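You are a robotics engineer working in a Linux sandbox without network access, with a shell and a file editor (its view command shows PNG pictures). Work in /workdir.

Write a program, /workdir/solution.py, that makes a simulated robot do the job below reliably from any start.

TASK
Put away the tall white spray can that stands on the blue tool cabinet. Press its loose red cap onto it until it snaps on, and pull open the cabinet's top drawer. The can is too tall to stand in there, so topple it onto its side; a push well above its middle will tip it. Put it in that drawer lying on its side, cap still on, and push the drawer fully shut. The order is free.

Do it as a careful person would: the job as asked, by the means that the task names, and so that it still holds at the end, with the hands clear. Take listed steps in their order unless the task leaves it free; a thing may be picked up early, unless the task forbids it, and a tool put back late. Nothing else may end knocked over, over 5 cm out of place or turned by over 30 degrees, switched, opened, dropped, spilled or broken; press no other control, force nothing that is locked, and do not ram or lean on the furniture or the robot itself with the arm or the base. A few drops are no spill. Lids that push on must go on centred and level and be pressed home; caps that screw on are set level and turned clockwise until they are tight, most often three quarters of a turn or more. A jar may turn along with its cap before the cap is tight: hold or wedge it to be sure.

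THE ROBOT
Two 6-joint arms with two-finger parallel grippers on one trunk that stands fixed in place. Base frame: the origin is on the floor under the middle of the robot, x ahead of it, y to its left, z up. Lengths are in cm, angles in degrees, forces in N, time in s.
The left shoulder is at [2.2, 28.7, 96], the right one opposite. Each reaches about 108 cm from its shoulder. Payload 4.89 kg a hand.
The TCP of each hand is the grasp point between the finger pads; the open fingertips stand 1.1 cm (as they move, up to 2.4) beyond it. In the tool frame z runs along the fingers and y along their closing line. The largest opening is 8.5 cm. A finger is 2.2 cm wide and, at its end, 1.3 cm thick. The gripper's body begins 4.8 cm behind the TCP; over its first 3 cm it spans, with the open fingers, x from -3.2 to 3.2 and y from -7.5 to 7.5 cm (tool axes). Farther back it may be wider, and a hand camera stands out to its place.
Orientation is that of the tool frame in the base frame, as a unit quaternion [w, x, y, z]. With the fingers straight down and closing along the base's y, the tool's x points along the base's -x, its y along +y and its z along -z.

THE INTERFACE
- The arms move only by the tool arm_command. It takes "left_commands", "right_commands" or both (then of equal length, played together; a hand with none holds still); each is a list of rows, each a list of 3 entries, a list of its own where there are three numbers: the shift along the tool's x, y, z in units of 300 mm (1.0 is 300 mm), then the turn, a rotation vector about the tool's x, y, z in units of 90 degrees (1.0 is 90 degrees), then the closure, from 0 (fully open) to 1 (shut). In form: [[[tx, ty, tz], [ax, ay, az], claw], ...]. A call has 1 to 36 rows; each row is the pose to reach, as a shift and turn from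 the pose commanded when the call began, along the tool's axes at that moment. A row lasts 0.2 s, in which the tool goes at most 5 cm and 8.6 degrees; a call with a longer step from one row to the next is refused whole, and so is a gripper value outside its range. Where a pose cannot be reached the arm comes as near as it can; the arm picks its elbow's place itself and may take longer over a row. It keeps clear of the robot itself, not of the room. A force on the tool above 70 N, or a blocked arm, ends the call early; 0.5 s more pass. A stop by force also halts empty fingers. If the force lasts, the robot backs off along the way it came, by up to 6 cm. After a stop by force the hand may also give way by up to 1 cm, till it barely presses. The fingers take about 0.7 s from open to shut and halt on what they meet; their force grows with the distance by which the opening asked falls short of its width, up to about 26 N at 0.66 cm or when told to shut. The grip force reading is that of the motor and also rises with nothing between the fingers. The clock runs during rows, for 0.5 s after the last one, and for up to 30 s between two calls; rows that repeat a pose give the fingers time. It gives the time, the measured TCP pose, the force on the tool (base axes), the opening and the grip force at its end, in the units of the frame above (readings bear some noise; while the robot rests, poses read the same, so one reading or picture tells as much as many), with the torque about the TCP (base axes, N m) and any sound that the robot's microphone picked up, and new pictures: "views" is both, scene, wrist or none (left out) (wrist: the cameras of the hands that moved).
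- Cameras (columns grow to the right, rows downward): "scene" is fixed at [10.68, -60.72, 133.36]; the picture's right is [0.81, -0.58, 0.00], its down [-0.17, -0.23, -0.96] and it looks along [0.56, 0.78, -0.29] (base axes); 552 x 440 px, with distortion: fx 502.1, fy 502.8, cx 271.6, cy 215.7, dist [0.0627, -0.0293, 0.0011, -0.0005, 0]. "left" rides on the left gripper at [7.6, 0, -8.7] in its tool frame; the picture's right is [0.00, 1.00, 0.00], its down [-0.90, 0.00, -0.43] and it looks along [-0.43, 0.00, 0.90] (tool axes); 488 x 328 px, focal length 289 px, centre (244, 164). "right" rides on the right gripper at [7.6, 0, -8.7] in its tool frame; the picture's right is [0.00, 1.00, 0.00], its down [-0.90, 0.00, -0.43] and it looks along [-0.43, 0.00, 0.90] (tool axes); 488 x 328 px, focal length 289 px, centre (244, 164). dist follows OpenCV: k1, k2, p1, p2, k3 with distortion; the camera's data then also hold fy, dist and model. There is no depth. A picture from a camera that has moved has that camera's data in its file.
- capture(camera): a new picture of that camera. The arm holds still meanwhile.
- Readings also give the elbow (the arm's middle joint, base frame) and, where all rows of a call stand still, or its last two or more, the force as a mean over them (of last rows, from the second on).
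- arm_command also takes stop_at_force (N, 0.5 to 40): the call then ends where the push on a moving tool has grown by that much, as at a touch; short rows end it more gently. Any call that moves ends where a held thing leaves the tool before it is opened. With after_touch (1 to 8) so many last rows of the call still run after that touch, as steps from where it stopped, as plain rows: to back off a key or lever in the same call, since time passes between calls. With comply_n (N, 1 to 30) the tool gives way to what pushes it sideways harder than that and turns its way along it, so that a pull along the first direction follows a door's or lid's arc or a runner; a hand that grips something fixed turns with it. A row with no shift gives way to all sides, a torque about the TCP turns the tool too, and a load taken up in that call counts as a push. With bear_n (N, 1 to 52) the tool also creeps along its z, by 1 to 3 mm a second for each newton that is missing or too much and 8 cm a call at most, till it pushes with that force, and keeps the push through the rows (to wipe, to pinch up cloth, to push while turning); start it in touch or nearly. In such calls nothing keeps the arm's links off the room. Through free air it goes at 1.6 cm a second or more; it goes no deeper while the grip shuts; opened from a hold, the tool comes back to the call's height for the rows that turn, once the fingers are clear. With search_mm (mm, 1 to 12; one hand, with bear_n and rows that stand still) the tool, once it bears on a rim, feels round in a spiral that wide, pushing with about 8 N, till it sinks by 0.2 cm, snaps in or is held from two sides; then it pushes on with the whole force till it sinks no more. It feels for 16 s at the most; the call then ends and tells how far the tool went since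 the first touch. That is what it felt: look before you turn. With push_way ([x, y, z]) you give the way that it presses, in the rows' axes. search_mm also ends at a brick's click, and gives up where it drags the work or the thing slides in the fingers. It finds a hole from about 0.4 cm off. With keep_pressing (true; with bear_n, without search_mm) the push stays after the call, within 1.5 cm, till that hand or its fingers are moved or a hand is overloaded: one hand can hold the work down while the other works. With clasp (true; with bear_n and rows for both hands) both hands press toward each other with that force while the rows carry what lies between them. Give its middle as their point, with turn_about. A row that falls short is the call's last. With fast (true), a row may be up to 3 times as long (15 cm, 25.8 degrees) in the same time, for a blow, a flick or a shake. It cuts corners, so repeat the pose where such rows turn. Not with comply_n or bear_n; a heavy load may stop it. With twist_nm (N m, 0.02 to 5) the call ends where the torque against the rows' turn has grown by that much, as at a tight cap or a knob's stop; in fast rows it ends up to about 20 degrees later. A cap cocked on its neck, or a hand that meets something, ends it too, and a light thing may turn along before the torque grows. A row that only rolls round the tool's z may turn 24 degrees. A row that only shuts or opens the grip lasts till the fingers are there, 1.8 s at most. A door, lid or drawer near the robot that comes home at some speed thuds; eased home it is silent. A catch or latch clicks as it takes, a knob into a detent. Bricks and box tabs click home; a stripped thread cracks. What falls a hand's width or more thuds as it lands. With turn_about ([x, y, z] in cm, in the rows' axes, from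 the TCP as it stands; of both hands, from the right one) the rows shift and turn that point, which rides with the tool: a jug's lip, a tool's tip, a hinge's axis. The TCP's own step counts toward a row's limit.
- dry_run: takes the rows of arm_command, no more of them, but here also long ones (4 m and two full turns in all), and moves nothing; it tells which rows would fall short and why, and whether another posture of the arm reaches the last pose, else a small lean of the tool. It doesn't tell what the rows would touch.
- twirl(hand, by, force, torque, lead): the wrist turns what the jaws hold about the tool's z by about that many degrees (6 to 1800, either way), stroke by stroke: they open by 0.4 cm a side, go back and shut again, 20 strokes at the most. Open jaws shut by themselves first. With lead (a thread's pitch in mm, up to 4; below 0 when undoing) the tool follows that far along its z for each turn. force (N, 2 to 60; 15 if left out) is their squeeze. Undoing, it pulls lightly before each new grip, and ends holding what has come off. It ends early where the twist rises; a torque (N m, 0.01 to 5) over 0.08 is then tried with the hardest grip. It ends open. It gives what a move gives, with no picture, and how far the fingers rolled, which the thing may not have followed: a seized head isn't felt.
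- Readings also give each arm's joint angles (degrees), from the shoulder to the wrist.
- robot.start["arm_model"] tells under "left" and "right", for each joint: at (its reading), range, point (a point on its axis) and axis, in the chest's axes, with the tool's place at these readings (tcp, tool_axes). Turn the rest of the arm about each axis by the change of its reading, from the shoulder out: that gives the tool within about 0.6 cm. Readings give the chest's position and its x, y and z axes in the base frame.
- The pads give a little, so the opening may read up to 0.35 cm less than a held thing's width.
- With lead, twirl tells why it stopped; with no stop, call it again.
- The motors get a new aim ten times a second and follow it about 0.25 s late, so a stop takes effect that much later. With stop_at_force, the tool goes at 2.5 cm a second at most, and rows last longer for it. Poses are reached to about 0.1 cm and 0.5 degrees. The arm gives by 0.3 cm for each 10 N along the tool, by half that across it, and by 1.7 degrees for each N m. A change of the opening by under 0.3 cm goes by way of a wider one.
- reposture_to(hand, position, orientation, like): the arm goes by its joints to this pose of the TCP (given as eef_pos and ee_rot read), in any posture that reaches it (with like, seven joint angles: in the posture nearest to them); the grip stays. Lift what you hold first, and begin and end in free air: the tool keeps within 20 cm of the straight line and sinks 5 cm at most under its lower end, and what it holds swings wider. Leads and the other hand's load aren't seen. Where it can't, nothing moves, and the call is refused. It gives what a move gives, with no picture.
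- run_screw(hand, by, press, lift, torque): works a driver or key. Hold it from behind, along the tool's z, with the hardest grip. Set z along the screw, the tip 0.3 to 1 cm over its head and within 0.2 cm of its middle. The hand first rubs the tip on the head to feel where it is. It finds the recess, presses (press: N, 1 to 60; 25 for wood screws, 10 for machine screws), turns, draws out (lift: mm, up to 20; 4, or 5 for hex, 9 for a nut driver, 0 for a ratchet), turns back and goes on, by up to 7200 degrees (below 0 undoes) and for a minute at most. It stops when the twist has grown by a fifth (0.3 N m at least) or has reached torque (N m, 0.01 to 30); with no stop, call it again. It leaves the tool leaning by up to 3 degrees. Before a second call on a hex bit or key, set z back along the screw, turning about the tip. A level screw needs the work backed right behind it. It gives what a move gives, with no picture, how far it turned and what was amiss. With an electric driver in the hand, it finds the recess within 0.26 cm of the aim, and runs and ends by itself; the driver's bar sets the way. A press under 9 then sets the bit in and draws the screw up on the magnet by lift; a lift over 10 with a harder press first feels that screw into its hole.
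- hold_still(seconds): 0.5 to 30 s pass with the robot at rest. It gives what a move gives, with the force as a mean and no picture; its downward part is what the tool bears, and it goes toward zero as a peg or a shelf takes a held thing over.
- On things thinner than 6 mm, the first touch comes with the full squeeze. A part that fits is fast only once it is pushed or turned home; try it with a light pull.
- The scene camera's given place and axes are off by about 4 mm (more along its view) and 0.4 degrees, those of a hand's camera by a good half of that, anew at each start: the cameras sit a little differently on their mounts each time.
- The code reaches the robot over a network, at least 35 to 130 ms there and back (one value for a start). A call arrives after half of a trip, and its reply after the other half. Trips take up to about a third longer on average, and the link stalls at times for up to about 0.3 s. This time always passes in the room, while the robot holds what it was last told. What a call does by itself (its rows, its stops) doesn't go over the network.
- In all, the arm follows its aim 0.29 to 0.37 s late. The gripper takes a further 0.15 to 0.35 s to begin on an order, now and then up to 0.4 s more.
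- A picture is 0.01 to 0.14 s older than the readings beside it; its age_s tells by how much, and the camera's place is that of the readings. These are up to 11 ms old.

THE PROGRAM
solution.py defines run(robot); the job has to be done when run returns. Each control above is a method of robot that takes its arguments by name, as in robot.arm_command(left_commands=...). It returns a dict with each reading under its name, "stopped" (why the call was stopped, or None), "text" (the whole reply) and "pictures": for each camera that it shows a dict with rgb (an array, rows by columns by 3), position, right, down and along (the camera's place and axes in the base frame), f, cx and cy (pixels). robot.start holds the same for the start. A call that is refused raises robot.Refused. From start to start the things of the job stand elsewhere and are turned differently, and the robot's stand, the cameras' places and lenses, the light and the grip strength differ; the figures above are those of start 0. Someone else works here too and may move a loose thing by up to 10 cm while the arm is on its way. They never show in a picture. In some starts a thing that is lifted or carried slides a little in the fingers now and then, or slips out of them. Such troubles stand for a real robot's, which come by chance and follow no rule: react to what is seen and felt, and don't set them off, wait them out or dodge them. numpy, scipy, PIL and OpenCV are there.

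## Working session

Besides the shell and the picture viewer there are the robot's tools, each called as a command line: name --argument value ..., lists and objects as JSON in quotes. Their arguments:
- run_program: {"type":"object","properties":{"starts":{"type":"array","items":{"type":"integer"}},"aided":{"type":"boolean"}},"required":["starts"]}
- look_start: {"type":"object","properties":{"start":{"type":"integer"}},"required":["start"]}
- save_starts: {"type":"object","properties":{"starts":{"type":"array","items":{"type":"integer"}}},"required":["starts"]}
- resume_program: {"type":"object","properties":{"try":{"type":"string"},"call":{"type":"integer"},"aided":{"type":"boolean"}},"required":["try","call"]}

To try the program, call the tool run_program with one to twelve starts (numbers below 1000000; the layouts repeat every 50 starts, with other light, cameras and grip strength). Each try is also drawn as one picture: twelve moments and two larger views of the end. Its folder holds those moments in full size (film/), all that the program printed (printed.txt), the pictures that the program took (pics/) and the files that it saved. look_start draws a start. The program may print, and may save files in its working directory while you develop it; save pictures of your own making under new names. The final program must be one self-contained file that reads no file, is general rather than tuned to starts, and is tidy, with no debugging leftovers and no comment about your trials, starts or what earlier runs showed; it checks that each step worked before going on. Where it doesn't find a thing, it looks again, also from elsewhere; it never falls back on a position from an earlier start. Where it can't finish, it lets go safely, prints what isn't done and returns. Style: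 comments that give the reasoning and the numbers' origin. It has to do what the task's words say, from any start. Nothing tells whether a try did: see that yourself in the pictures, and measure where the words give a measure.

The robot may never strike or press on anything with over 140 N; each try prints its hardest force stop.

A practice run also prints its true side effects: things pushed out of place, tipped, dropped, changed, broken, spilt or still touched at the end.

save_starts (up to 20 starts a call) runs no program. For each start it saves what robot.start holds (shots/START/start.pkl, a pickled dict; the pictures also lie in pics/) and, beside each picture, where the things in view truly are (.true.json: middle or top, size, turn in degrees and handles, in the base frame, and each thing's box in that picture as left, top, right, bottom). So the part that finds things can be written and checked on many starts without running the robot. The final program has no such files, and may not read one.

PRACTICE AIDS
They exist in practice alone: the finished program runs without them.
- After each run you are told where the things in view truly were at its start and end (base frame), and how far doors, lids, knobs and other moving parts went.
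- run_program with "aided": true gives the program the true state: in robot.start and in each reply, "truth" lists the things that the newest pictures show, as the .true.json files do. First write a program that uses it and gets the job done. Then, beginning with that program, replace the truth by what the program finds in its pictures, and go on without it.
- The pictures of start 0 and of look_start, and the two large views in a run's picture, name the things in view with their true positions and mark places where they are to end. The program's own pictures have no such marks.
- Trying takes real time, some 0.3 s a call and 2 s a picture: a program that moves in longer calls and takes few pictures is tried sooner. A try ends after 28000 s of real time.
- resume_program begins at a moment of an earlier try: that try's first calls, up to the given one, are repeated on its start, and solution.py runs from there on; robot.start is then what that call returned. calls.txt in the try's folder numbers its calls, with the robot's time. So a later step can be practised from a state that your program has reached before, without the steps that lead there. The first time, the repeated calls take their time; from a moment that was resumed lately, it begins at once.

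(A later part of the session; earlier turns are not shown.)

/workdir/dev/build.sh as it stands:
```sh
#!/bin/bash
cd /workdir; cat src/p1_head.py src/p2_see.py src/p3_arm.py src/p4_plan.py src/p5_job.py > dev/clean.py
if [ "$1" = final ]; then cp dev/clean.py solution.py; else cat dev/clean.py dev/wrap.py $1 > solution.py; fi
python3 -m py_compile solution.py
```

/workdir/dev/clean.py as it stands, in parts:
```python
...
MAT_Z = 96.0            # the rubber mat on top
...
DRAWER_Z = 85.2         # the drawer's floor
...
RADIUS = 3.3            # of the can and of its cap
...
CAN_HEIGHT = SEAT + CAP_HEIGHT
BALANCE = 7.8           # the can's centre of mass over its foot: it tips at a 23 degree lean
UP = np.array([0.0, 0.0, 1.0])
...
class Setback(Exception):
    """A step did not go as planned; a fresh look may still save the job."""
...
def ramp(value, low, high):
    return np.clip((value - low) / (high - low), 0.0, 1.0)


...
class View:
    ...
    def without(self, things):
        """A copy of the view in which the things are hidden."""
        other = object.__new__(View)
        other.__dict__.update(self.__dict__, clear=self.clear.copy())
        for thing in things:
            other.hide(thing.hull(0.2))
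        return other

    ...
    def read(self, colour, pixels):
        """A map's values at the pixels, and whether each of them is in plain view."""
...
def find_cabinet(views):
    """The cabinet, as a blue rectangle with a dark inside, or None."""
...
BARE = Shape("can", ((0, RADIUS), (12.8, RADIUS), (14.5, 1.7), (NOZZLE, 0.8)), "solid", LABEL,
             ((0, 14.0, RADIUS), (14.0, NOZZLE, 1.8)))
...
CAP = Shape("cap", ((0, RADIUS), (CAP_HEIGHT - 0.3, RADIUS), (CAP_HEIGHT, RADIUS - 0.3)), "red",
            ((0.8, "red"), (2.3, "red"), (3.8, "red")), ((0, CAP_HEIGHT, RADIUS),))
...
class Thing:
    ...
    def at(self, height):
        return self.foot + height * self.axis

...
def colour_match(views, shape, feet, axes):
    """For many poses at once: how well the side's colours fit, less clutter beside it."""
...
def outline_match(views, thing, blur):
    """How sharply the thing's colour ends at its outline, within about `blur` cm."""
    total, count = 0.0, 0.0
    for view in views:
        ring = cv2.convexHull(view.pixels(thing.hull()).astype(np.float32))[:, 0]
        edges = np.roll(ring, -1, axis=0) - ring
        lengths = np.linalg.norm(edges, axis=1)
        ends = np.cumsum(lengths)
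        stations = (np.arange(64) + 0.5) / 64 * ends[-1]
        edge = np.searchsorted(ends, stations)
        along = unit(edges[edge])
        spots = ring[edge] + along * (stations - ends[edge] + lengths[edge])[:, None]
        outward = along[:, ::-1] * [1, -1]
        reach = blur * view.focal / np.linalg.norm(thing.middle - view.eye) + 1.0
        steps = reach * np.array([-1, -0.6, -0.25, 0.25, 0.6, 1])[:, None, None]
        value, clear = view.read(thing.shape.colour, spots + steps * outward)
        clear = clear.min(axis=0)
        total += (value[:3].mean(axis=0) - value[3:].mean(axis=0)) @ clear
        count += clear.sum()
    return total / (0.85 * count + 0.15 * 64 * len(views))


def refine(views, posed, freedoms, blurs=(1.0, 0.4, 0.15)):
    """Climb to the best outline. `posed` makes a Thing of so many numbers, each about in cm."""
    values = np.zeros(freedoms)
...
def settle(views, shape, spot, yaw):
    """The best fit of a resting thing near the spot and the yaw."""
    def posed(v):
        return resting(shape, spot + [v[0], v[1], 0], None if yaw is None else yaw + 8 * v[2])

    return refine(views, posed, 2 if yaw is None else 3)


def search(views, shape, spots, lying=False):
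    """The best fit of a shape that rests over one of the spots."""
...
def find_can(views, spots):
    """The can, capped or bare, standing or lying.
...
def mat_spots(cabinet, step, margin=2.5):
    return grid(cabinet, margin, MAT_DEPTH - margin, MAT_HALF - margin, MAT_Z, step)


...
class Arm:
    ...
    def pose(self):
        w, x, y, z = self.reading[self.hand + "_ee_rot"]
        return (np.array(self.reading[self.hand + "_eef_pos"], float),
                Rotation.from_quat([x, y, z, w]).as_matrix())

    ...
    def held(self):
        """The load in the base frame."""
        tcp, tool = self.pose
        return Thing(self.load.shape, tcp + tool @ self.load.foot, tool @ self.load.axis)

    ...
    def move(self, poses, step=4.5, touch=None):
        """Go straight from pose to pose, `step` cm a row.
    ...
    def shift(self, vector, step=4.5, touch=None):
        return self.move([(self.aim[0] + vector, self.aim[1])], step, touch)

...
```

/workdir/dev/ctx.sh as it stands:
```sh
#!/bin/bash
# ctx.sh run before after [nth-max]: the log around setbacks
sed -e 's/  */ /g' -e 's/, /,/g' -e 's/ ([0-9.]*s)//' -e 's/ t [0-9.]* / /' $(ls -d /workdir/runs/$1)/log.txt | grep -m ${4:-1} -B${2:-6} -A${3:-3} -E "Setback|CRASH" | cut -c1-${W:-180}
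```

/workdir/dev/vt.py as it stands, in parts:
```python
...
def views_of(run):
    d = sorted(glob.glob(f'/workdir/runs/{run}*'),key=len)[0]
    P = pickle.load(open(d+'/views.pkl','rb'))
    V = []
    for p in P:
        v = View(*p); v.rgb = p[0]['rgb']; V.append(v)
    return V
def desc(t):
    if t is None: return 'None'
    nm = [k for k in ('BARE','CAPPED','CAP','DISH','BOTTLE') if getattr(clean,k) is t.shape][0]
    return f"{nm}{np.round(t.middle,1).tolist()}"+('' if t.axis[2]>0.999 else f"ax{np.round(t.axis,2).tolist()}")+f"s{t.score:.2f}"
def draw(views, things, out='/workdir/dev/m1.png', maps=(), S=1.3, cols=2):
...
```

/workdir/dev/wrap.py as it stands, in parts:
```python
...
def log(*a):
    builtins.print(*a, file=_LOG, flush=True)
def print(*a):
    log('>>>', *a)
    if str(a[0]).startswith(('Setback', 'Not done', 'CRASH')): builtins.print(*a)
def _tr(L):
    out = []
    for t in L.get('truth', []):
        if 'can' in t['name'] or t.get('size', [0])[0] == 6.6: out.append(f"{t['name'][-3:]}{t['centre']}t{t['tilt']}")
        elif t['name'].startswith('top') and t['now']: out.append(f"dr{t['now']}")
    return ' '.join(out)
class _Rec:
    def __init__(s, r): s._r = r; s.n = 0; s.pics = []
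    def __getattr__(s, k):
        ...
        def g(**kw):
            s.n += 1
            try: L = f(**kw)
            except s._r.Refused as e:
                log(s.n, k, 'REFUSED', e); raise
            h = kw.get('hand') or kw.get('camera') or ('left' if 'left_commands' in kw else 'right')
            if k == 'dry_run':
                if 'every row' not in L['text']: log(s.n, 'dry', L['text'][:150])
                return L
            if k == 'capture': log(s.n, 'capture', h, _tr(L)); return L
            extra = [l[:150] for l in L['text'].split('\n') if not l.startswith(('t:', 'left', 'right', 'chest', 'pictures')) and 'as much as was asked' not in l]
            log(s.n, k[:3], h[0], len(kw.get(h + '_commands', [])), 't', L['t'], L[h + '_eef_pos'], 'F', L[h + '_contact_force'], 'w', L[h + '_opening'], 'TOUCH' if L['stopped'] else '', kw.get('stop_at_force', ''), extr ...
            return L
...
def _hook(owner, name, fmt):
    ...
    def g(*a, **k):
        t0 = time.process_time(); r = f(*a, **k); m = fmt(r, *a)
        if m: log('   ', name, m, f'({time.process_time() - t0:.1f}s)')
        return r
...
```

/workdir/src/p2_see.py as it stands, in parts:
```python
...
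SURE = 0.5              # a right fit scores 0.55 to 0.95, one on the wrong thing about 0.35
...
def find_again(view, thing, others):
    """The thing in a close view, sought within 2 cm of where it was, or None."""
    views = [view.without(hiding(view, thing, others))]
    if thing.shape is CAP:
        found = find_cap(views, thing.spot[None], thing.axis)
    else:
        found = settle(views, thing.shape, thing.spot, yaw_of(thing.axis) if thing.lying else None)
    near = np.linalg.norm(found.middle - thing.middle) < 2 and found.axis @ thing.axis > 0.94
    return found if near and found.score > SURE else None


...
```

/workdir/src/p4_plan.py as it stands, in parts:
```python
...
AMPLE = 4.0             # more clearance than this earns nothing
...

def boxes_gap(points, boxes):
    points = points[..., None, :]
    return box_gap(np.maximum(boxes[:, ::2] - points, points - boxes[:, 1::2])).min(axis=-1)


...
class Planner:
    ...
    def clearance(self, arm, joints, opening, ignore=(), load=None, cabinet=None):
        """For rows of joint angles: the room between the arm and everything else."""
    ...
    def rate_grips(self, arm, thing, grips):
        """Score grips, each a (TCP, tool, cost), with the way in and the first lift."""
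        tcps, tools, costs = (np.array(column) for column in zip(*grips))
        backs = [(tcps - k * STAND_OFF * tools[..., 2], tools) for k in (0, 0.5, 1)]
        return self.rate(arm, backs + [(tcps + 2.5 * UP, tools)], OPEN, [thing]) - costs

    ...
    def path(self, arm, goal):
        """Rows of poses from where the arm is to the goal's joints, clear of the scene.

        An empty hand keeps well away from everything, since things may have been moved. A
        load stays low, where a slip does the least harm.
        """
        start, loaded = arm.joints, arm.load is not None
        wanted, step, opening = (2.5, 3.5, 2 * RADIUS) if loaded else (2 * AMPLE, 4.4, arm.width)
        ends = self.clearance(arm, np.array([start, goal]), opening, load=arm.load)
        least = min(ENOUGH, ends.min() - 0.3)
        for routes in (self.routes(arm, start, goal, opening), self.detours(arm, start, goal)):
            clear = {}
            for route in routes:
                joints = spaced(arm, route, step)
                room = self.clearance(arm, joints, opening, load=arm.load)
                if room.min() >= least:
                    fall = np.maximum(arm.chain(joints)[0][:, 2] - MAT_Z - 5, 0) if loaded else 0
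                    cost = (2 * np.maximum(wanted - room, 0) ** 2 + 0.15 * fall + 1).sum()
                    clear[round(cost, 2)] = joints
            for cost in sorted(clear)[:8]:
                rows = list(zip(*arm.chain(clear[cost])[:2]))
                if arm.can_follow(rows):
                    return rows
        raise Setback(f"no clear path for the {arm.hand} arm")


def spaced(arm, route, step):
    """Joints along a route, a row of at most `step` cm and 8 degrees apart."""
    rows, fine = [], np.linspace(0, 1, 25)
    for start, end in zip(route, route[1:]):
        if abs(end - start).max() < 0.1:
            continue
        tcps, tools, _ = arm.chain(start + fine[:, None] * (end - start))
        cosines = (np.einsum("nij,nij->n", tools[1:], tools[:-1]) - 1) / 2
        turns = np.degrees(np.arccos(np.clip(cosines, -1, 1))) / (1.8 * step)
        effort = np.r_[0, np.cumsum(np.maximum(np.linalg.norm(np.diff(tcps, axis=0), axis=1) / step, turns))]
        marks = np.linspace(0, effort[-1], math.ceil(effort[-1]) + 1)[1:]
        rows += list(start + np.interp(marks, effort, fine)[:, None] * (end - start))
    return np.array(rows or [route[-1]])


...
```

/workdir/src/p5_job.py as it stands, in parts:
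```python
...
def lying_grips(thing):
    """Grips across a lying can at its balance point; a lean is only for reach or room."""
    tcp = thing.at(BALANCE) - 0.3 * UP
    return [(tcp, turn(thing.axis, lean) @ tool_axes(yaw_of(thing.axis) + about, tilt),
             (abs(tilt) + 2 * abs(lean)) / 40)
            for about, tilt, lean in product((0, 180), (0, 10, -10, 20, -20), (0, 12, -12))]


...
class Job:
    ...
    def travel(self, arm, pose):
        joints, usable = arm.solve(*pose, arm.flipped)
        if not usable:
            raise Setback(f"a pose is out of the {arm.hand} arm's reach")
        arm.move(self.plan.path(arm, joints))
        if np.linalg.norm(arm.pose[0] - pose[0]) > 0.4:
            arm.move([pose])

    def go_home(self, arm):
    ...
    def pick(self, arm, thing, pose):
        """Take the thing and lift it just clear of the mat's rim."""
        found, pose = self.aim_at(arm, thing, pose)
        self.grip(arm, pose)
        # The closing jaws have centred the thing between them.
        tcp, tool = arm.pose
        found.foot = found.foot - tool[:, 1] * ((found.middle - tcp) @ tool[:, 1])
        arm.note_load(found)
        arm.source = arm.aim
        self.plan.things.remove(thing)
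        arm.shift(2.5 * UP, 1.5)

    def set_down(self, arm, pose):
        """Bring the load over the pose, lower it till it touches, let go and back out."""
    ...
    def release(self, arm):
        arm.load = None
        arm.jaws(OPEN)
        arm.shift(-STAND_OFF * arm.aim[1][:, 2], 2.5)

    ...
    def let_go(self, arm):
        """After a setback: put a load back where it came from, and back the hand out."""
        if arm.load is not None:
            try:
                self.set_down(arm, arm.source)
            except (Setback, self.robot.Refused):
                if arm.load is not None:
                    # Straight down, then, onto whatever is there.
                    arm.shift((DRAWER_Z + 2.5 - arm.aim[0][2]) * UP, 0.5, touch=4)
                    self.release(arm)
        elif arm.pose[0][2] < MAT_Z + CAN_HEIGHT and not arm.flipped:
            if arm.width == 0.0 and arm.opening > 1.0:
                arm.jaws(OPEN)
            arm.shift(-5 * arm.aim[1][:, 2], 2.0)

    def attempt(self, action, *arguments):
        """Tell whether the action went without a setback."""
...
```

```bash
cd /workdir; python3 - <<'E'
p='src/p5_job.py'; s=open(p).read()
def rep(a,b):
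    global s
    assert s.count(a)==1,(a,s.count(a)); s=s.replace(a,b)
rep('''        arm.move(self.plan.path(arm, joints))
        if np.linalg.norm(arm.pose[0] - pose[0]) > 0.4:
            arm.move([pose])
''','''        # A load may slide down in the fingers and drag, so it is carried slowly and by feel.
        touch = None if arm.load is None else 6
        met = arm.move(self.plan.path(arm, joints), touch=touch)
        if not met and np.linalg.norm(arm.pose[0] - pose[0]) > 0.4:
            met = arm.move([pose], touch=touch)
        if met:
            arm.source = None
            raise Setback("the load has met something on its way")
''')
rep('''        """Take the thing and lift it just clear of the mat's rim."""''','''        """Take the thing and lift it a little."""''')
rep('''        arm.shift(2.5 * UP, 1.5)

    def set_down''','''        arm.shift(lift_of(found) * UP, 1.5)

    def set_down''')
rep('''    tcp = thing.at(BALANCE) - 0.3 * UP
''','''    tcp = thing.at(BALANCE) - 0.6 * UP      # which leaves the tips 1 cm over the mat
''')
rep('''        if arm.load is not None:
            try:
                self.set_down(arm, arm.source)
            except (Setback, self.robot.Refused):
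                if arm.load is not None:
                    # Straight down, then, onto whatever is there.
                    arm.shift((DRAWER_Z + 2.5 - arm.aim[0][2]) * UP, 0.5, touch=4)
                    self.release(arm)
        elif arm.pose[0][2] < MAT_Z + CAN_HEIGHT and not arm.flipped:
''','''        if arm.load is not None and arm.source and self.attempt(self.set_down, arm, arm.source):
            return
        if arm.load is not None:
            # Straight down, then, onto whatever is there.
            arm.shift((DRAWER_Z + 2.5 - arm.aim[0][2]) * UP, 0.5, touch=4)
            self.release(arm)
        elif arm.pose[0][2] < MAT_Z + CAN_HEIGHT and not arm.flipped:
''')
open(p,'w').write(s)
p='src/p4_plan.py'; s=open(p).read()
rep('''def boxes_gap(''','''def lift_of(thing):
    """How high a thing is carried.

    A standing thing that slides in the fingers lands on its foot if it is carried low. A
    lying can must drop free instead: dragged against the rim, it would lose its cap.
    """
    return 5.0 if thing.lying else 2.5


def boxes_gap(''')
rep("backs + [(tcps + 2.5 * UP, tools)]","backs + [(tcps + lift_of(thing) * UP, tools)]")
rep('''        wanted, step, opening = (2.5, 3.5, 2 * RADIUS) if loaded else (2 * AMPLE, 4.4, arm.width)
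''','''        wanted, opening = 2 * AMPLE, arm.width
        if loaded:
            # As much room as the load has over the rim when it is lifted.
            wanted, opening = 2 * (lift_of(arm.held()) - 1.3), 2 * RADIUS
''')
rep("joints = spaced(arm, route, step)","joints = spaced(arm, route)")
rep('''def spaced(arm, route, step):
    """Joints along a route, a row of at most `step` cm and 8 degrees apart."""''','''def spaced(arm, route):
    """Joints along a route, at most 4.4 cm and 8 degrees apart: a row may be 5 and 8.6."""''')
rep('''        turns = np.degrees(np.arccos(np.clip(cosines, -1, 1))) / (1.8 * step)
        effort = np.r_[0, np.cumsum(np.maximum(np.linalg.norm(np.diff(tcps, axis=0), axis=1) / step, turns))]
''','''        turns = np.degrees(np.arccos(np.clip(cosines, -1, 1)))
        shifts = np.linalg.norm(np.diff(tcps, axis=0), axis=1)
        effort = np.r_[0, np.cumsum(np.maximum(shifts / 4.4, turns / 8))]
''')
rep('''                joints = spaced(arm, route)
                room = self.clearance(arm, joints, opening, load=arm.load)
''','''                joints = spaced(arm, route)
                room = self.clearance(arm, joints, opening, load=arm.load)
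''')
open(p,'w').write(s)
p='dev/wrap.py'; s=open(p).read()
rep('''def _tr(L):
    out = []
    for t in L.get('truth', []):
        if 'can' in t['name'] or t.get('size', [0])[0] == 6.6: out.append(f"{t['name'][-3:]}{t['centre']}t{t['tilt']}")
        elif t['name'].startswith('top') and t['now']: out.append(f"dr{t['now']}")
    return ' '.join(out)
''','''_LAST = {}
def _tr(L):
    out = []
    for t in L.get('truth', []):
        if t['name'].startswith('top'): val, txt = [t['now']], f"dr{t['now']}"
        elif 'tilt' in t and 'centre' in t: val, txt = t['centre'] + [t['tilt'] / 6], f"{t['name'][-3:]}{t['centre']}t{t['tilt']}"
        else: continue
        old = _LAST.get(t['name'])
        if old is None and not ('can' in t['name'] or t.get('size', [0])[0] == 6.6): _LAST[t['name']] = val; continue
        if old is None or np.abs(np.subtract(val, old)).max() > 0.25: out.append(txt); _LAST[t['name']] = val
    return ' '.join(out)
''')
rep("'chest', 'pictures'))","'chest', 'pictures', 'stops so far'))")
rep('''log(s.n, k[:3], h[0], len(kw.get(h + '_commands', [])), 't', L['t'], L[h + '_eef_pos'], 'F', L[h + '_contact_force'], 'w', L[h + '_opening'],''','''F = L[h + '_contact_force']
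            log(s.n, h[0] + str(len(kw.get(h + '_commands', []))) if k == 'arm_command' else k[:3], np.round(L[h + '_eef_pos'], 1).tolist(), f'F{F}' if np.linalg.norm(F) > 4.5 else '', f"w{L[h + '_opening']:.1f}" if L[h + '_opening'] < 8.3 else '',''')
rep("if k == 'capture': log(s.n, 'capture', h, _tr(L)); return L","if k == 'capture': log(s.n, 'capture', h, f'v{len(_PICS)}', _tr(L)); return L")
rep("f'({time.process_time() - t0:.1f}s)'","f'({time.process_time() - t0:.1f}s)' if time.process_time() - t0 > 5 else ''")
open(p,'w').write(s)
E
dev/build.sh; grep -n "step" src/p4_plan.py | head
```

```text
237:        """The joints themselves and, in a tight place, those of a step to its roomiest side."""
242:        steps, usable = arm.solve(tcp + 5 * ways, np.tile(tool, (len(ways), 1, 1)), joints[4] < 0)
243:        room = sum(self.clearance(arm, joints + k * (steps - joints), opening, load=arm.load)
245:        usable &= abs(steps - joints).max(axis=1) < 60
246:        return [joints, steps[np.where(usable, room, -np.inf).argmax()]] if usable.any() else [joints]
```

run_program --starts '[5,26,6,7,8,9,10,11]' --aided true

```text
start 5: the program ran to its end; ended at 250 s after 113 calls; force stops 0; side effects: none; picture: runs/025_start5/film.png
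truly, at the start (base frame, cm): penetrating oil can middle [85.3, 4.2, 104.1], turned 110.0 degrees; top tool cabinet drawer middle [71.5, -3.0, 87.2], slid to 0.0 (shut 0.0, open 37.5)
truly, at the end (base frame, cm): penetrating oil can middle [73.3, -1.9, 88.5], turned 179.0 degrees; top tool cabinet drawer middle [71.5, -3.0, 87.2], slid to -0.0 (shut 0.0, open 37.5)
truly, parts that move: top tool cabinet drawer slides from 0 (shut) to 375 (open) mm: 0 at the start, 0 to 258.1 on the way, -0 at the end; second tool cabinet drawer slides from 0 (shut) to 375 (open) mm: 0 at the start, 0 to 0 on the way, 0 at the end; third tool cabinet drawer slides from 0 (shut) to 375 (open) mm: 0 at the start, 0 to 0 on the way, 0 at the end; fourth tool cabinet drawer slides from 0 (shut) to 375 (open) mm: 0 at the start, 0 to 0 on the way, 0 at the end
Setback: the load has slipped out of the fingers

start 26: the program ran to its end; ended at 227 s after 109 calls; force stops 0; side effects: none; picture: runs/025_start26/film.png
truly, at the start (base frame, cm): penetrating oil can middle [60.3, 10.6, 104.1], turned 162.0 degrees; top tool cabinet drawer middle [66.5, 2.0, 87.2], slid to 0.0 (shut 0.0, open 37.5); lid middle [70.4, 16.1, 117.5], turned -78.0 degrees; motor oil bottle middle [70.4, 16.1, 107.1], turned -78.0 degrees; lid middle [60.0, -12.9, 98.3], turned 90.0 degrees
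truly, at the end (base frame, cm): penetrating oil can middle [68.4, 3.0, 88.5], turned 180.0 degrees; top tool cabinet drawer middle [66.5, 2.0, 87.2], slid to -0.0 (shut 0.0, open 37.5); lid middle [70.4, 16.1, 117.5], turned -78.0 degrees
truly, parts that move: top tool cabinet drawer slides from 0 (shut) to 375 (open) mm: 0 at the start, 0 to 257.1 on the way, -0 at the end; second tool cabinet drawer slides from 0 (shut) to 375 (open) mm: 0 at the start, 0 to 0 on the way, 0 at the end; third tool cabinet drawer slides from 0 (shut) to 375 (open) mm: 0 at the start, 0 to 0 on the way, 0 at the end; fourth tool cabinet drawer slides from 0 (shut) to 375 (open) mm: 0 at the start, 0 to 0 on the way, 0 at the end

start 6: the program ran to its end; ended at 414 s after 169 calls; force stops 0; side effects: none; picture: runs/025_start6/film.png
truly, at the start (base frame, cm): penetrating oil can middle [88.6, 9.6, 104.1], turned 94.0 degrees; top tool cabinet drawer middle [66.5, 2.0, 87.2], slid to 0.0 (shut 0.0, open 37.5); lid middle [75.3, -6.0, 98.3], turned 90.0 degrees; steel parts dish middle [85.7, -18.0, 98.1], turned -90.0 degrees
truly, at the end (base frame, cm): penetrating oil can middle [68.0, 2.5, 88.5], turned 175.0 degrees; top tool cabinet drawer middle [66.5, 2.0, 87.2], slid to -0.0 (shut 0.0, open 37.5)
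truly, parts that move: top tool cabinet drawer slides from 0 (shut) to 375 (open) mm: 0 at the start, 0 to 256.9 on the way, -0 at the end; second tool cabinet drawer slides from 0 (shut) to 375 (open) mm: 0 at the start, 0 to 0 on the way, 0 at the end; third tool cabinet drawer slides from 0 (shut) to 375 (open) mm: 0 at the start, 0 to 0 on the way, 0 at the end; fourth tool cabinet drawer slides from 0 (shut) to 375 (open) mm: 0 at the start, 0 to 0 on the way, 0 at the end
Setback: the can is not where it was seen
Setback: the can is not where it was seen
Setback: the can is not where it was seen

start 7: the program ran to its end; ended at 204 s after 94 calls; force stops 0; side effects: none; picture: runs/025_start7/film.png
truly, at the start (base frame, cm): penetrating oil can middle [61.6, 9.6, 104.1], turned -135.0 degrees; top tool cabinet drawer middle [66.5, 2.0, 87.2], slid to 0.0 (shut 0.0, open 37.5); lid middle [83.3, 23.0, 117.5], turned -78.0 degrees; motor oil bottle middle [83.3, 23.0, 107.1], turned -78.0 degrees; lid middle [72.9, -6.0, 98.3], turned 90.0 degrees
truly, at the end (base frame, cm): penetrating oil can middle [67.7, 3.3, 88.5], turned 173.0 degrees; top tool cabinet drawer middle [66.5, 2.0, 87.2], slid to -0.0 (shut 0.0, open 37.5)
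truly, parts that move: top tool cabinet drawer slides from 0 (shut) to 375 (open) mm: 0 at the start, 0 to 258.6 on the way, -0 at the end; second tool cabinet drawer slides from 0 (shut) to 375 (open) mm: 0 at the start, 0 to 0 on the way, 0 at the end; third tool cabinet drawer slides from 0 (shut) to 375 (open) mm: 0 at the start, 0 to 0 on the way, 0 at the end; fourth tool cabinet drawer slides from 0 (shut) to 375 (open) mm: 0 at the start, 0 to 0 on the way, 0 at the end

start 8: the program ran to its end; ended at 214 s after 96 calls; force stops 0; side effects: none; picture: runs/025_start8/film.png
truly, at the start (base frame, cm): penetrating oil can middle [71.3, 10.3, 104.1], turned 30.0 degrees; top tool cabinet drawer middle [66.5, 7.0, 87.2], slid to 0.0 (shut 0.0, open 37.5); lid middle [72.7, -1.0, 98.3], turned 90.0 degrees
truly, at the end (base frame, cm): top tool cabinet drawer middle [66.5, 7.0, 87.2], slid to -0.0 (shut 0.0, open 37.5)
truly, parts that move: top tool cabinet drawer slides from 0 (shut) to 375 (open) mm: 0 at the start, 0 to 259 on the way, -0 at the end; second tool cabinet drawer slides from 0 (shut) to 375 (open) mm: 0 at the start, 0 to 0 on the way, 0 at the end; third tool cabinet drawer slides from 0 (shut) to 375 (open) mm: 0 at the start, 0 to 0 on the way, 0 at the end; fourth tool cabinet drawer slides from 0 (shut) to 375 (open) mm: 0 at the start, 0 to 0 on the way, 0 at the end

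start 9: the program ran to its end; ended at 217 s after 94 calls; force stops 0; side effects: none; picture: runs/025_start9/film.png
truly, at the start (base frame, cm): penetrating oil can middle [67.5, 5.9, 104.1], turned 53.0 degrees; top tool cabinet drawer middle [61.5, 2.0, 87.2], slid to 0.0 (shut 0.0, open 37.5); lid middle [65.4, 28.9, 117.5], turned -78.0 degrees; motor oil bottle middle [65.4, 28.9, 107.1], turned -78.0 degrees; lid middle [55.0, -0.1, 98.3], turned 90.0 degrees; steel parts dish middle [65.4, -12.1, 98.1], turned -90.0 degrees
truly, at the end (base frame, cm): top tool cabinet drawer middle [61.5, 2.0, 87.2], slid to -0.0 (shut 0.0, open 37.5); lid middle [65.4, 28.9, 117.5], turned -78.0 degrees; motor oil bottle middle [65.4, 28.9, 107.1], turned -78.0 degrees
truly, parts that move: top tool cabinet drawer slides from 0 (shut) to 375 (open) mm: 0 at the start, 0 to 257.4 on the way, -0 at the end; second tool cabinet drawer slides from 0 (shut) to 375 (open) mm: 0 at the start, 0 to 0 on the way, 0 at the end; third tool cabinet drawer slides from 0 (shut) to 375 (open) mm: 0 at the start, 0 to 0 on the way, 0 at the end; fourth tool cabinet drawer slides from 0 (shut) to 375 (open) mm: 0 at the start, 0 to 0 on the way, 0 at the end

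start 10: the program ran to its end; ended at 198 s after 92 calls; force stops 0; side effects: none; picture: runs/025_start10/film.png
truly, at the start (base frame, cm): penetrating oil can middle [60.7, 10.4, 104.1], turned 172.0 degrees; top tool cabinet drawer middle [66.5, 2.0, 87.2], slid to 0.0 (shut 0.0, open 37.5); lid middle [76.8, 23.0, 117.5], turned -78.0 degrees; motor oil bottle middle [76.8, 23.0, 107.1], turned -78.0 degrees; lid middle [66.4, -6.0, 98.3], turned 90.0 degrees
truly, at the end (base frame, cm): top tool cabinet drawer middle [66.5, 2.0, 87.2], slid to -0.0 (shut 0.0, open 37.5); lid middle [76.8, 23.0, 117.5], turned -78.0 degrees
truly, parts that move: top tool cabinet drawer slides from 0 (shut) to 375 (open) mm: 0 at the start, 0 to 259.2 on the way, -0 at the end; second tool cabinet drawer slides from 0 (shut) to 375 (open) mm: 0 at the start, 0 to 0 on the way, 0 at the end; third tool cabinet drawer slides from 0 (shut) to 375 (open) mm: 0 at the start, 0 to 0 on the way, 0 at the end; fourth tool cabinet drawer slides from 0 (shut) to 375 (open) mm: 0 at the start, 0 to 0 on the way, 0 at the end

start 11: the program ran to its end; ended at 207 s after 93 calls; force stops 0; side effects: none; picture: runs/025_start11/film.png
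truly, at the start (base frame, cm): penetrating oil can middle [67.8, -1.6, 104.1], turned 37.0 degrees; top tool cabinet drawer middle [61.5, 2.0, 87.2], slid to 0.0 (shut 0.0, open 37.5); lid middle [65.4, 17.1, 117.5], turned -78.0 degrees; motor oil bottle middle [65.4, 17.1, 107.1], turned -78.0 degrees; lid middle [55.0, -11.9, 98.3], turned 90.0 degrees
truly, at the end (base frame, cm): top tool cabinet drawer middle [61.5, 2.0, 87.2], slid to -0.0 (shut 0.0, open 37.5); lid middle [65.4, 17.1, 117.5], turned -78.0 degrees; motor oil bottle middle [65.4, 17.1, 107.1], turned -78.0 degrees
truly, parts that move: top tool cabinet drawer slides from 0 (shut) to 375 (open) mm: 0 at the start, 0 to 260 on the way, -0 at the end; second tool cabinet drawer slides from 0 (shut) to 375 (open) mm: 0 at the start, 0 to 0 on the way, 0 at the end; third tool cabinet drawer slides from 0 (shut) to 375 (open) mm: 0 at the start, 0 to 0 on the way, 0 at the end; fourth tool cabinet drawer slides from 0 (shut) to 375 (open) mm: 0 at the start, 0 to 0 on the way, 0 at the end
```

```bash
cd /workdir; dev/ctx.sh 025_start6 6 1 3; echo; dev/ctx.sh 025_start5 4 8 1
```

```text
35 r2 [75.5,-5.9,101.4] w6.6 lid[75.2,-6.0,100.8]t0 lid[85.7,23.0,117.5]t0
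 path 11 rows,top 125.7 
37 r11 [88.2,9.3,116.5] w6.6 6 lid[88.1,9.1,115.9]t0 lid[85.7,23.0,117.5]t0
38 capture right v6 lid[88.1,9.1,115.9]t0 lid[85.7,23.0,117.5]t0
 fit_held CAP[88.2,9.3,115.9]s0.00 -> CAP[88.4,9.6,116.0]s0.95 
 find_again BARE[88.3,9.6,104.1]s0.55 -> None 
>>> Setback: the can is not where it was seen
 path 11 rows,top 125.7 
--
54 r2 [75.3,-5.9,101.5] w6.5 lid[75.0,-5.9,100.9]t0 lid[85.7,23.0,117.5]t0
 path 11 rows,top 125.7 
56 r11 [88.2,9.7,116.9] w6.5 6 lid[88.1,9.4,116.4]t0 lid[85.7,23.0,117.5]t0
57 capture right v10 lid[88.1,9.4,116.4]t0 lid[85.7,23.0,117.5]t0
 fit_held CAP[88.2,9.7,116.4]s0.00 -> CAP[88.4,9.9,116.5]s0.95 
 find_again BARE[88.3,9.6,104.1]s0.55 -> None 
>>> Setback: the can is not where it was seen
 path 11 rows,top 125.7 
--
75 r2 [75.7,-6.0,101.5] w6.5 lid[75.3,-6.0,100.8]t0 lid[85.7,23.0,117.5]t0
 path 10 rows,top 125.7 
77 r10 [88.5,9.9,116.6] w6.5 6 lid[88.1,9.5,115.9]t0 lid[85.7,23.0,117.5]t0
78 capture right v14 lid[88.1,9.5,115.9]t0 lid[85.7,23.0,117.5]t0
 fit_held CAP[88.4,9.8,115.9]s0.00 -> CAP[88.5,9.9,116.1]s0.96 
 find_again BARE[88.4,9.6,104.1]s0.56 -> None 
>>> Setback: the can is not where it was seen
 path 10 rows,top 125.7 

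89 r1 [83.2,-2.2,98.6] w6.5 lid[90.3,1.7,99.3]t90 lid[82.1,18.0,117.5]t0
90 r4 [83.4,-2.1,103.5] w6.5 can[84.1,-1.7,104.1]t90 lid[90.4,1.8,104.1]t90 lid[82.1,18.0,117.5]t0
 path 18 rows,top 115.5 
92 r18 [47.4,-3.5,94.3] w0.0 TOUCH 6 ['heard: thud'] can[47.4,-1.9,88.5]t90 lid[47.5,5.3,88.5]t90
>>> Setback: the load has slipped out of the fingers
93 r3 [47.3,-4.3,99.2] w0.0 can[46.8,-1.9,88.5]t90 lid[46.9,5.3,88.5]t90
95 r12 [37.6,-29.8,137.0] 
96 capture right v17 
97 capture left v18 
 recognise False DISH[82.0,-22.9,98.1]s0.82 BOTTLE[82.1,18.3,107.3]s0.79 
99 r8 [45.4,-2.8,123.9] lid[82.1,18.0,117.5]t0
100 capture right v19 lid[46.9,5.3,88.5]t90 lid[82.1,18.0,117.5]t0
102 r8 [38.1,-29.8,136.7] 
```

```bash
cd /workdir; python3 - <<'E'
p='dev/wrap.py'; s=open(p).read()
s=s.replace("""        old = _LAST.get(t['name'])
        if old is None and not ('can' in t['name'] or t.get('size', [0])[0] == 6.6): _LAST[t['name']] = val; continue
        if old is None or np.abs(np.subtract(val, old)).max() > 0.25: out.append(txt); _LAST[t['name']] = val
""","""        key = t['name'] + str(t.get('size', [0])[0]); old = _LAST.get(key)
        if old is None and not ('can' in t['name'] or t.get('size', [0])[0] == 6.6): _LAST[key] = val; continue
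        if old is None or np.abs(np.subtract(val, old)).max() > 0.25: out.append(txt); _LAST[key] = val
""")
open(p,'w').write(s)
E
cat > /tmp/a.py <<'E'
import sys; sys.path.insert(0,'/workdir/dev')
from vt import *
V=views_of('025_start6')
can=Thing(BARE,np.array([88.6,9.6,96.]),UP); cap=Thing(CAP,np.array([88.4,9.6,113.7]),UP)
for i in (6,10,14,18):
    v=V[i].without([cap]); f=settle([v],BARE,can.spot,None); print(i,desc(f),outline_match([v],f,0.4),colour_match([v],BARE,f.foot[None],f.axis[None]))
draw([V[6].without([cap]),V[4]],[can,cap],maps=1)
E
python3 /tmp/a.py
```

```text
6 BARE[88.8, 9.9, 104.1]s0.54 0.5002785 [0.5891019]
10 BARE[88.8, 9.9, 104.1]s0.48 0.49186975 [0.46701717]
14 BARE[88.8, 9.8, 104.1]s0.50 0.54556704 [0.4499576]
18 BARE[88.8, 9.9, 104.1]s0.54 0.4828082 [0.59530306]
```

View /workdir/dev/m1.png

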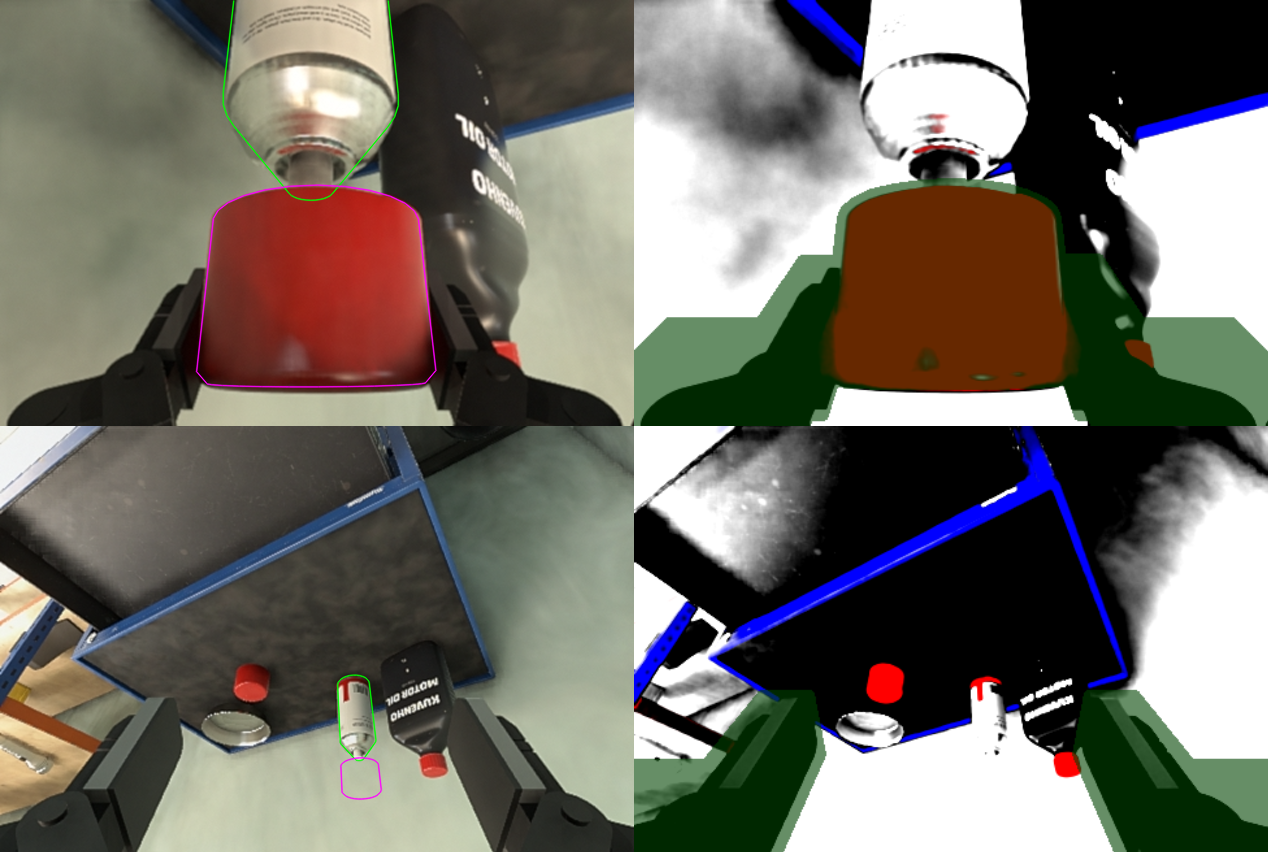

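```bash
cd /workdir; cp dev/clean.py dev/clean_old.py; python3 - <<'E'
p='src/p2_see.py'; s=open(p).read()
def rep(a,b):
    global s
    assert s.count(a)==1,(a,s.count(a)); s=s.replace(a,b)
rep('''        value, clear = view.read(thing.shape.colour, spots + steps * outward)
        clear = clear.min(axis=0)
        total += (value[:3].mean(axis=0) - value[3:].mean(axis=0)) @ clear
''','''        value, clear = view.read(thing.shape.colour, spots + steps * outward)
        glow, _ = view.read("glow", spots + steps * outward)
        inside, outside = value.reshape(2, 3, -1).mean(axis=1)
        # Against the pale wall the colour goes on, and a step in brightness has to serve.
        near, far = glow.reshape(2, 3, -1).mean(axis=1)
        step = ramp(abs(near - far) / (near + far + 20), 0.02, 0.14)
        clear = clear.min(axis=0)
        total += (inside - outside + 0.7 * inside * outside * step) @ clear
''')
open(p,'w').write(s)
p='dev/wrap.py'; s=open(p).read()
rep("if k == 'capture': log(","if k == 'capture': L['pictures'][h]['truth'] = L.get('truth'); log(")
open(p,'w').write(s)
E
dev/build.sh
cat > /tmp/a.py <<'E'
import sys; sys.path.insert(0,'/workdir/dev')
from vt import *
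import clean_old as O
V=views_of('025_start6')
can=Thing(BARE,np.array([88.6,9.6,96.]),UP); cap=Thing(CAP,np.array([88.4,9.6,113.7]),UP)
for i in (6,10,14,18):
    v=V[i].without([cap]); f=settle([v],BARE,can.spot+[0.5,0.4,0],None); print(i,desc(f),outline_match([v],f,0.4))
for run in ('025_start6','025_start5','025_start7','025_start26','023_start12','023_start1'):
    V=views_of(run); cab=find_cabinet(V[:2]); sp=mat_spots(cab,1.3)
    for M in (O,clean):
        for vs in (V[:2],V[3:5]):
            f=M.find_can(vs,sp); w=[v.without([f]) for v in vs]; g=M.find_can(w,sp); c=M.search(vs,M.CAPPED,sp)
            print(run[4:],M.__name__[-3:],np.round(f.middle,1),f'{f.score:.2f} capped {c.score:.2f} false {g.score:.2f}',end=' | ')
        print()
E
python3 /tmp/a.py
```

```text
6 BARE[88.9, 10.2, 104.1]s0.56 0.52870786
10 BARE[88.8, 9.9, 104.1]s0.49 0.5111798
14 BARE[88.9, 9.9, 104.1]s0.54 0.6010347
18 BARE[88.9, 10.2, 104.1]s0.55 0.50830245
start6 old [ 77.8 -11.   99.3] 0.44 capped 0.34 false 0.53 | start6 old [ 88.3   9.6 104.1] 0.55 capped 0.34 false 0.42 | 
start6 ean [ 78.  -11.   99.3] 0.50 capped 0.35 false 0.59 | start6 ean [ 88.5   9.6 104.1] 0.63 capped 0.39 false 0.45 | 
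start5 old [ 85.6   4.3 104.1] 0.69 capped 0.49 false 0.42 | start5 old [ 85.7   4.4 104.1] 0.65 capped 0.43 false 0.39 | 
start5 ean [ 85.6   4.3 104.1] 0.72 capped 0.50 false 0.46 | start5 ean [ 85.7   4.3 104.1] 0.70 capped 0.45 false 0.43 | 
start7 old [ 61.5   9.3 104.1] 0.84 capped 0.54 false 0.39 | start7 old [ 61.6   9.3 104.1] 0.82 capped 0.59 false 0.35 | 
start7 ean [ 61.5   9.3 104.1] 0.84 capped 0.54 false 0.49 | start7 ean [ 61.6   9.3 104.1] 0.85 capped 0.61 false 0.42 | 
start26 old [ 60.1  10.7 104.1] 0.77 capped 0.53 false 0.37 | start26 old [ 60.4  10.7 104.1] 0.81 capped 0.60 false 0.34 | 
start26 ean [ 60.2  10.7 104.1] 0.78 capped 0.54 false 0.41 | start26 ean [ 60.4  10.7 104.1] 0.82 capped 0.61 false 0.41 | 
start12 old [ 78.5 -21.7 104.1] 0.75 capped 0.50 false 0.47 | start12 old [ 78.2 -21.7 104.1] 0.79 capped 0.52 false 0.45 | 
start12 ean [ 78.5 -21.6 104.1] 0.77 capped 0.52 false 0.56 | start12 ean [ 78.3 -21.7 104.1] 0.83 capped 0.55 false 0.53 | 
start1 old [ 73.8   8.5 104.1] 0.81 capped 0.57 false 0.42 | start1 old [ 73.6   8.3 104.1] 0.78 capped 0.51 false 0.41 | 
start1 ean [ 73.9   8.5 104.1] 0.82 capped 0.57 false 0.52 | start1 ean [ 73.7   8.4 104.1] 0.81 capped 0.53 false 0.49 | 
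```

```bash
cd /workdir; python3 - <<'E'
p='src/p2_see.py'; s=open(p).read()
def rep(a,b):
    global s
    assert s.count(a)==1,(a,s.count(a)); s=s.replace(a,b)
rep('''        glow, _ = view.read("glow", spots + steps * outward)
        inside, outside = value.reshape(2, 3, -1).mean(axis=1)
        # Against the pale wall the colour goes on, and a step in brightness has to serve.
        near, far = glow.reshape(2, 3, -1).mean(axis=1)
        step = ramp(abs(near - far) / (near + far + 20), 0.02, 0.14)
        clear = clear.min(axis=0)
        total += (inside - outside + 0.7 * inside * outside * step) @ clear
''','''        clear = clear.min(axis=0)
        total += (value[:3].mean(axis=0) - value[3:].mean(axis=0)) @ clear
''')
rep("found.score > SURE else None","found.score > 0.8 * SURE else None")
open(p,'w').write(s)
E
dev/build.sh
```

```text
(no output)
```

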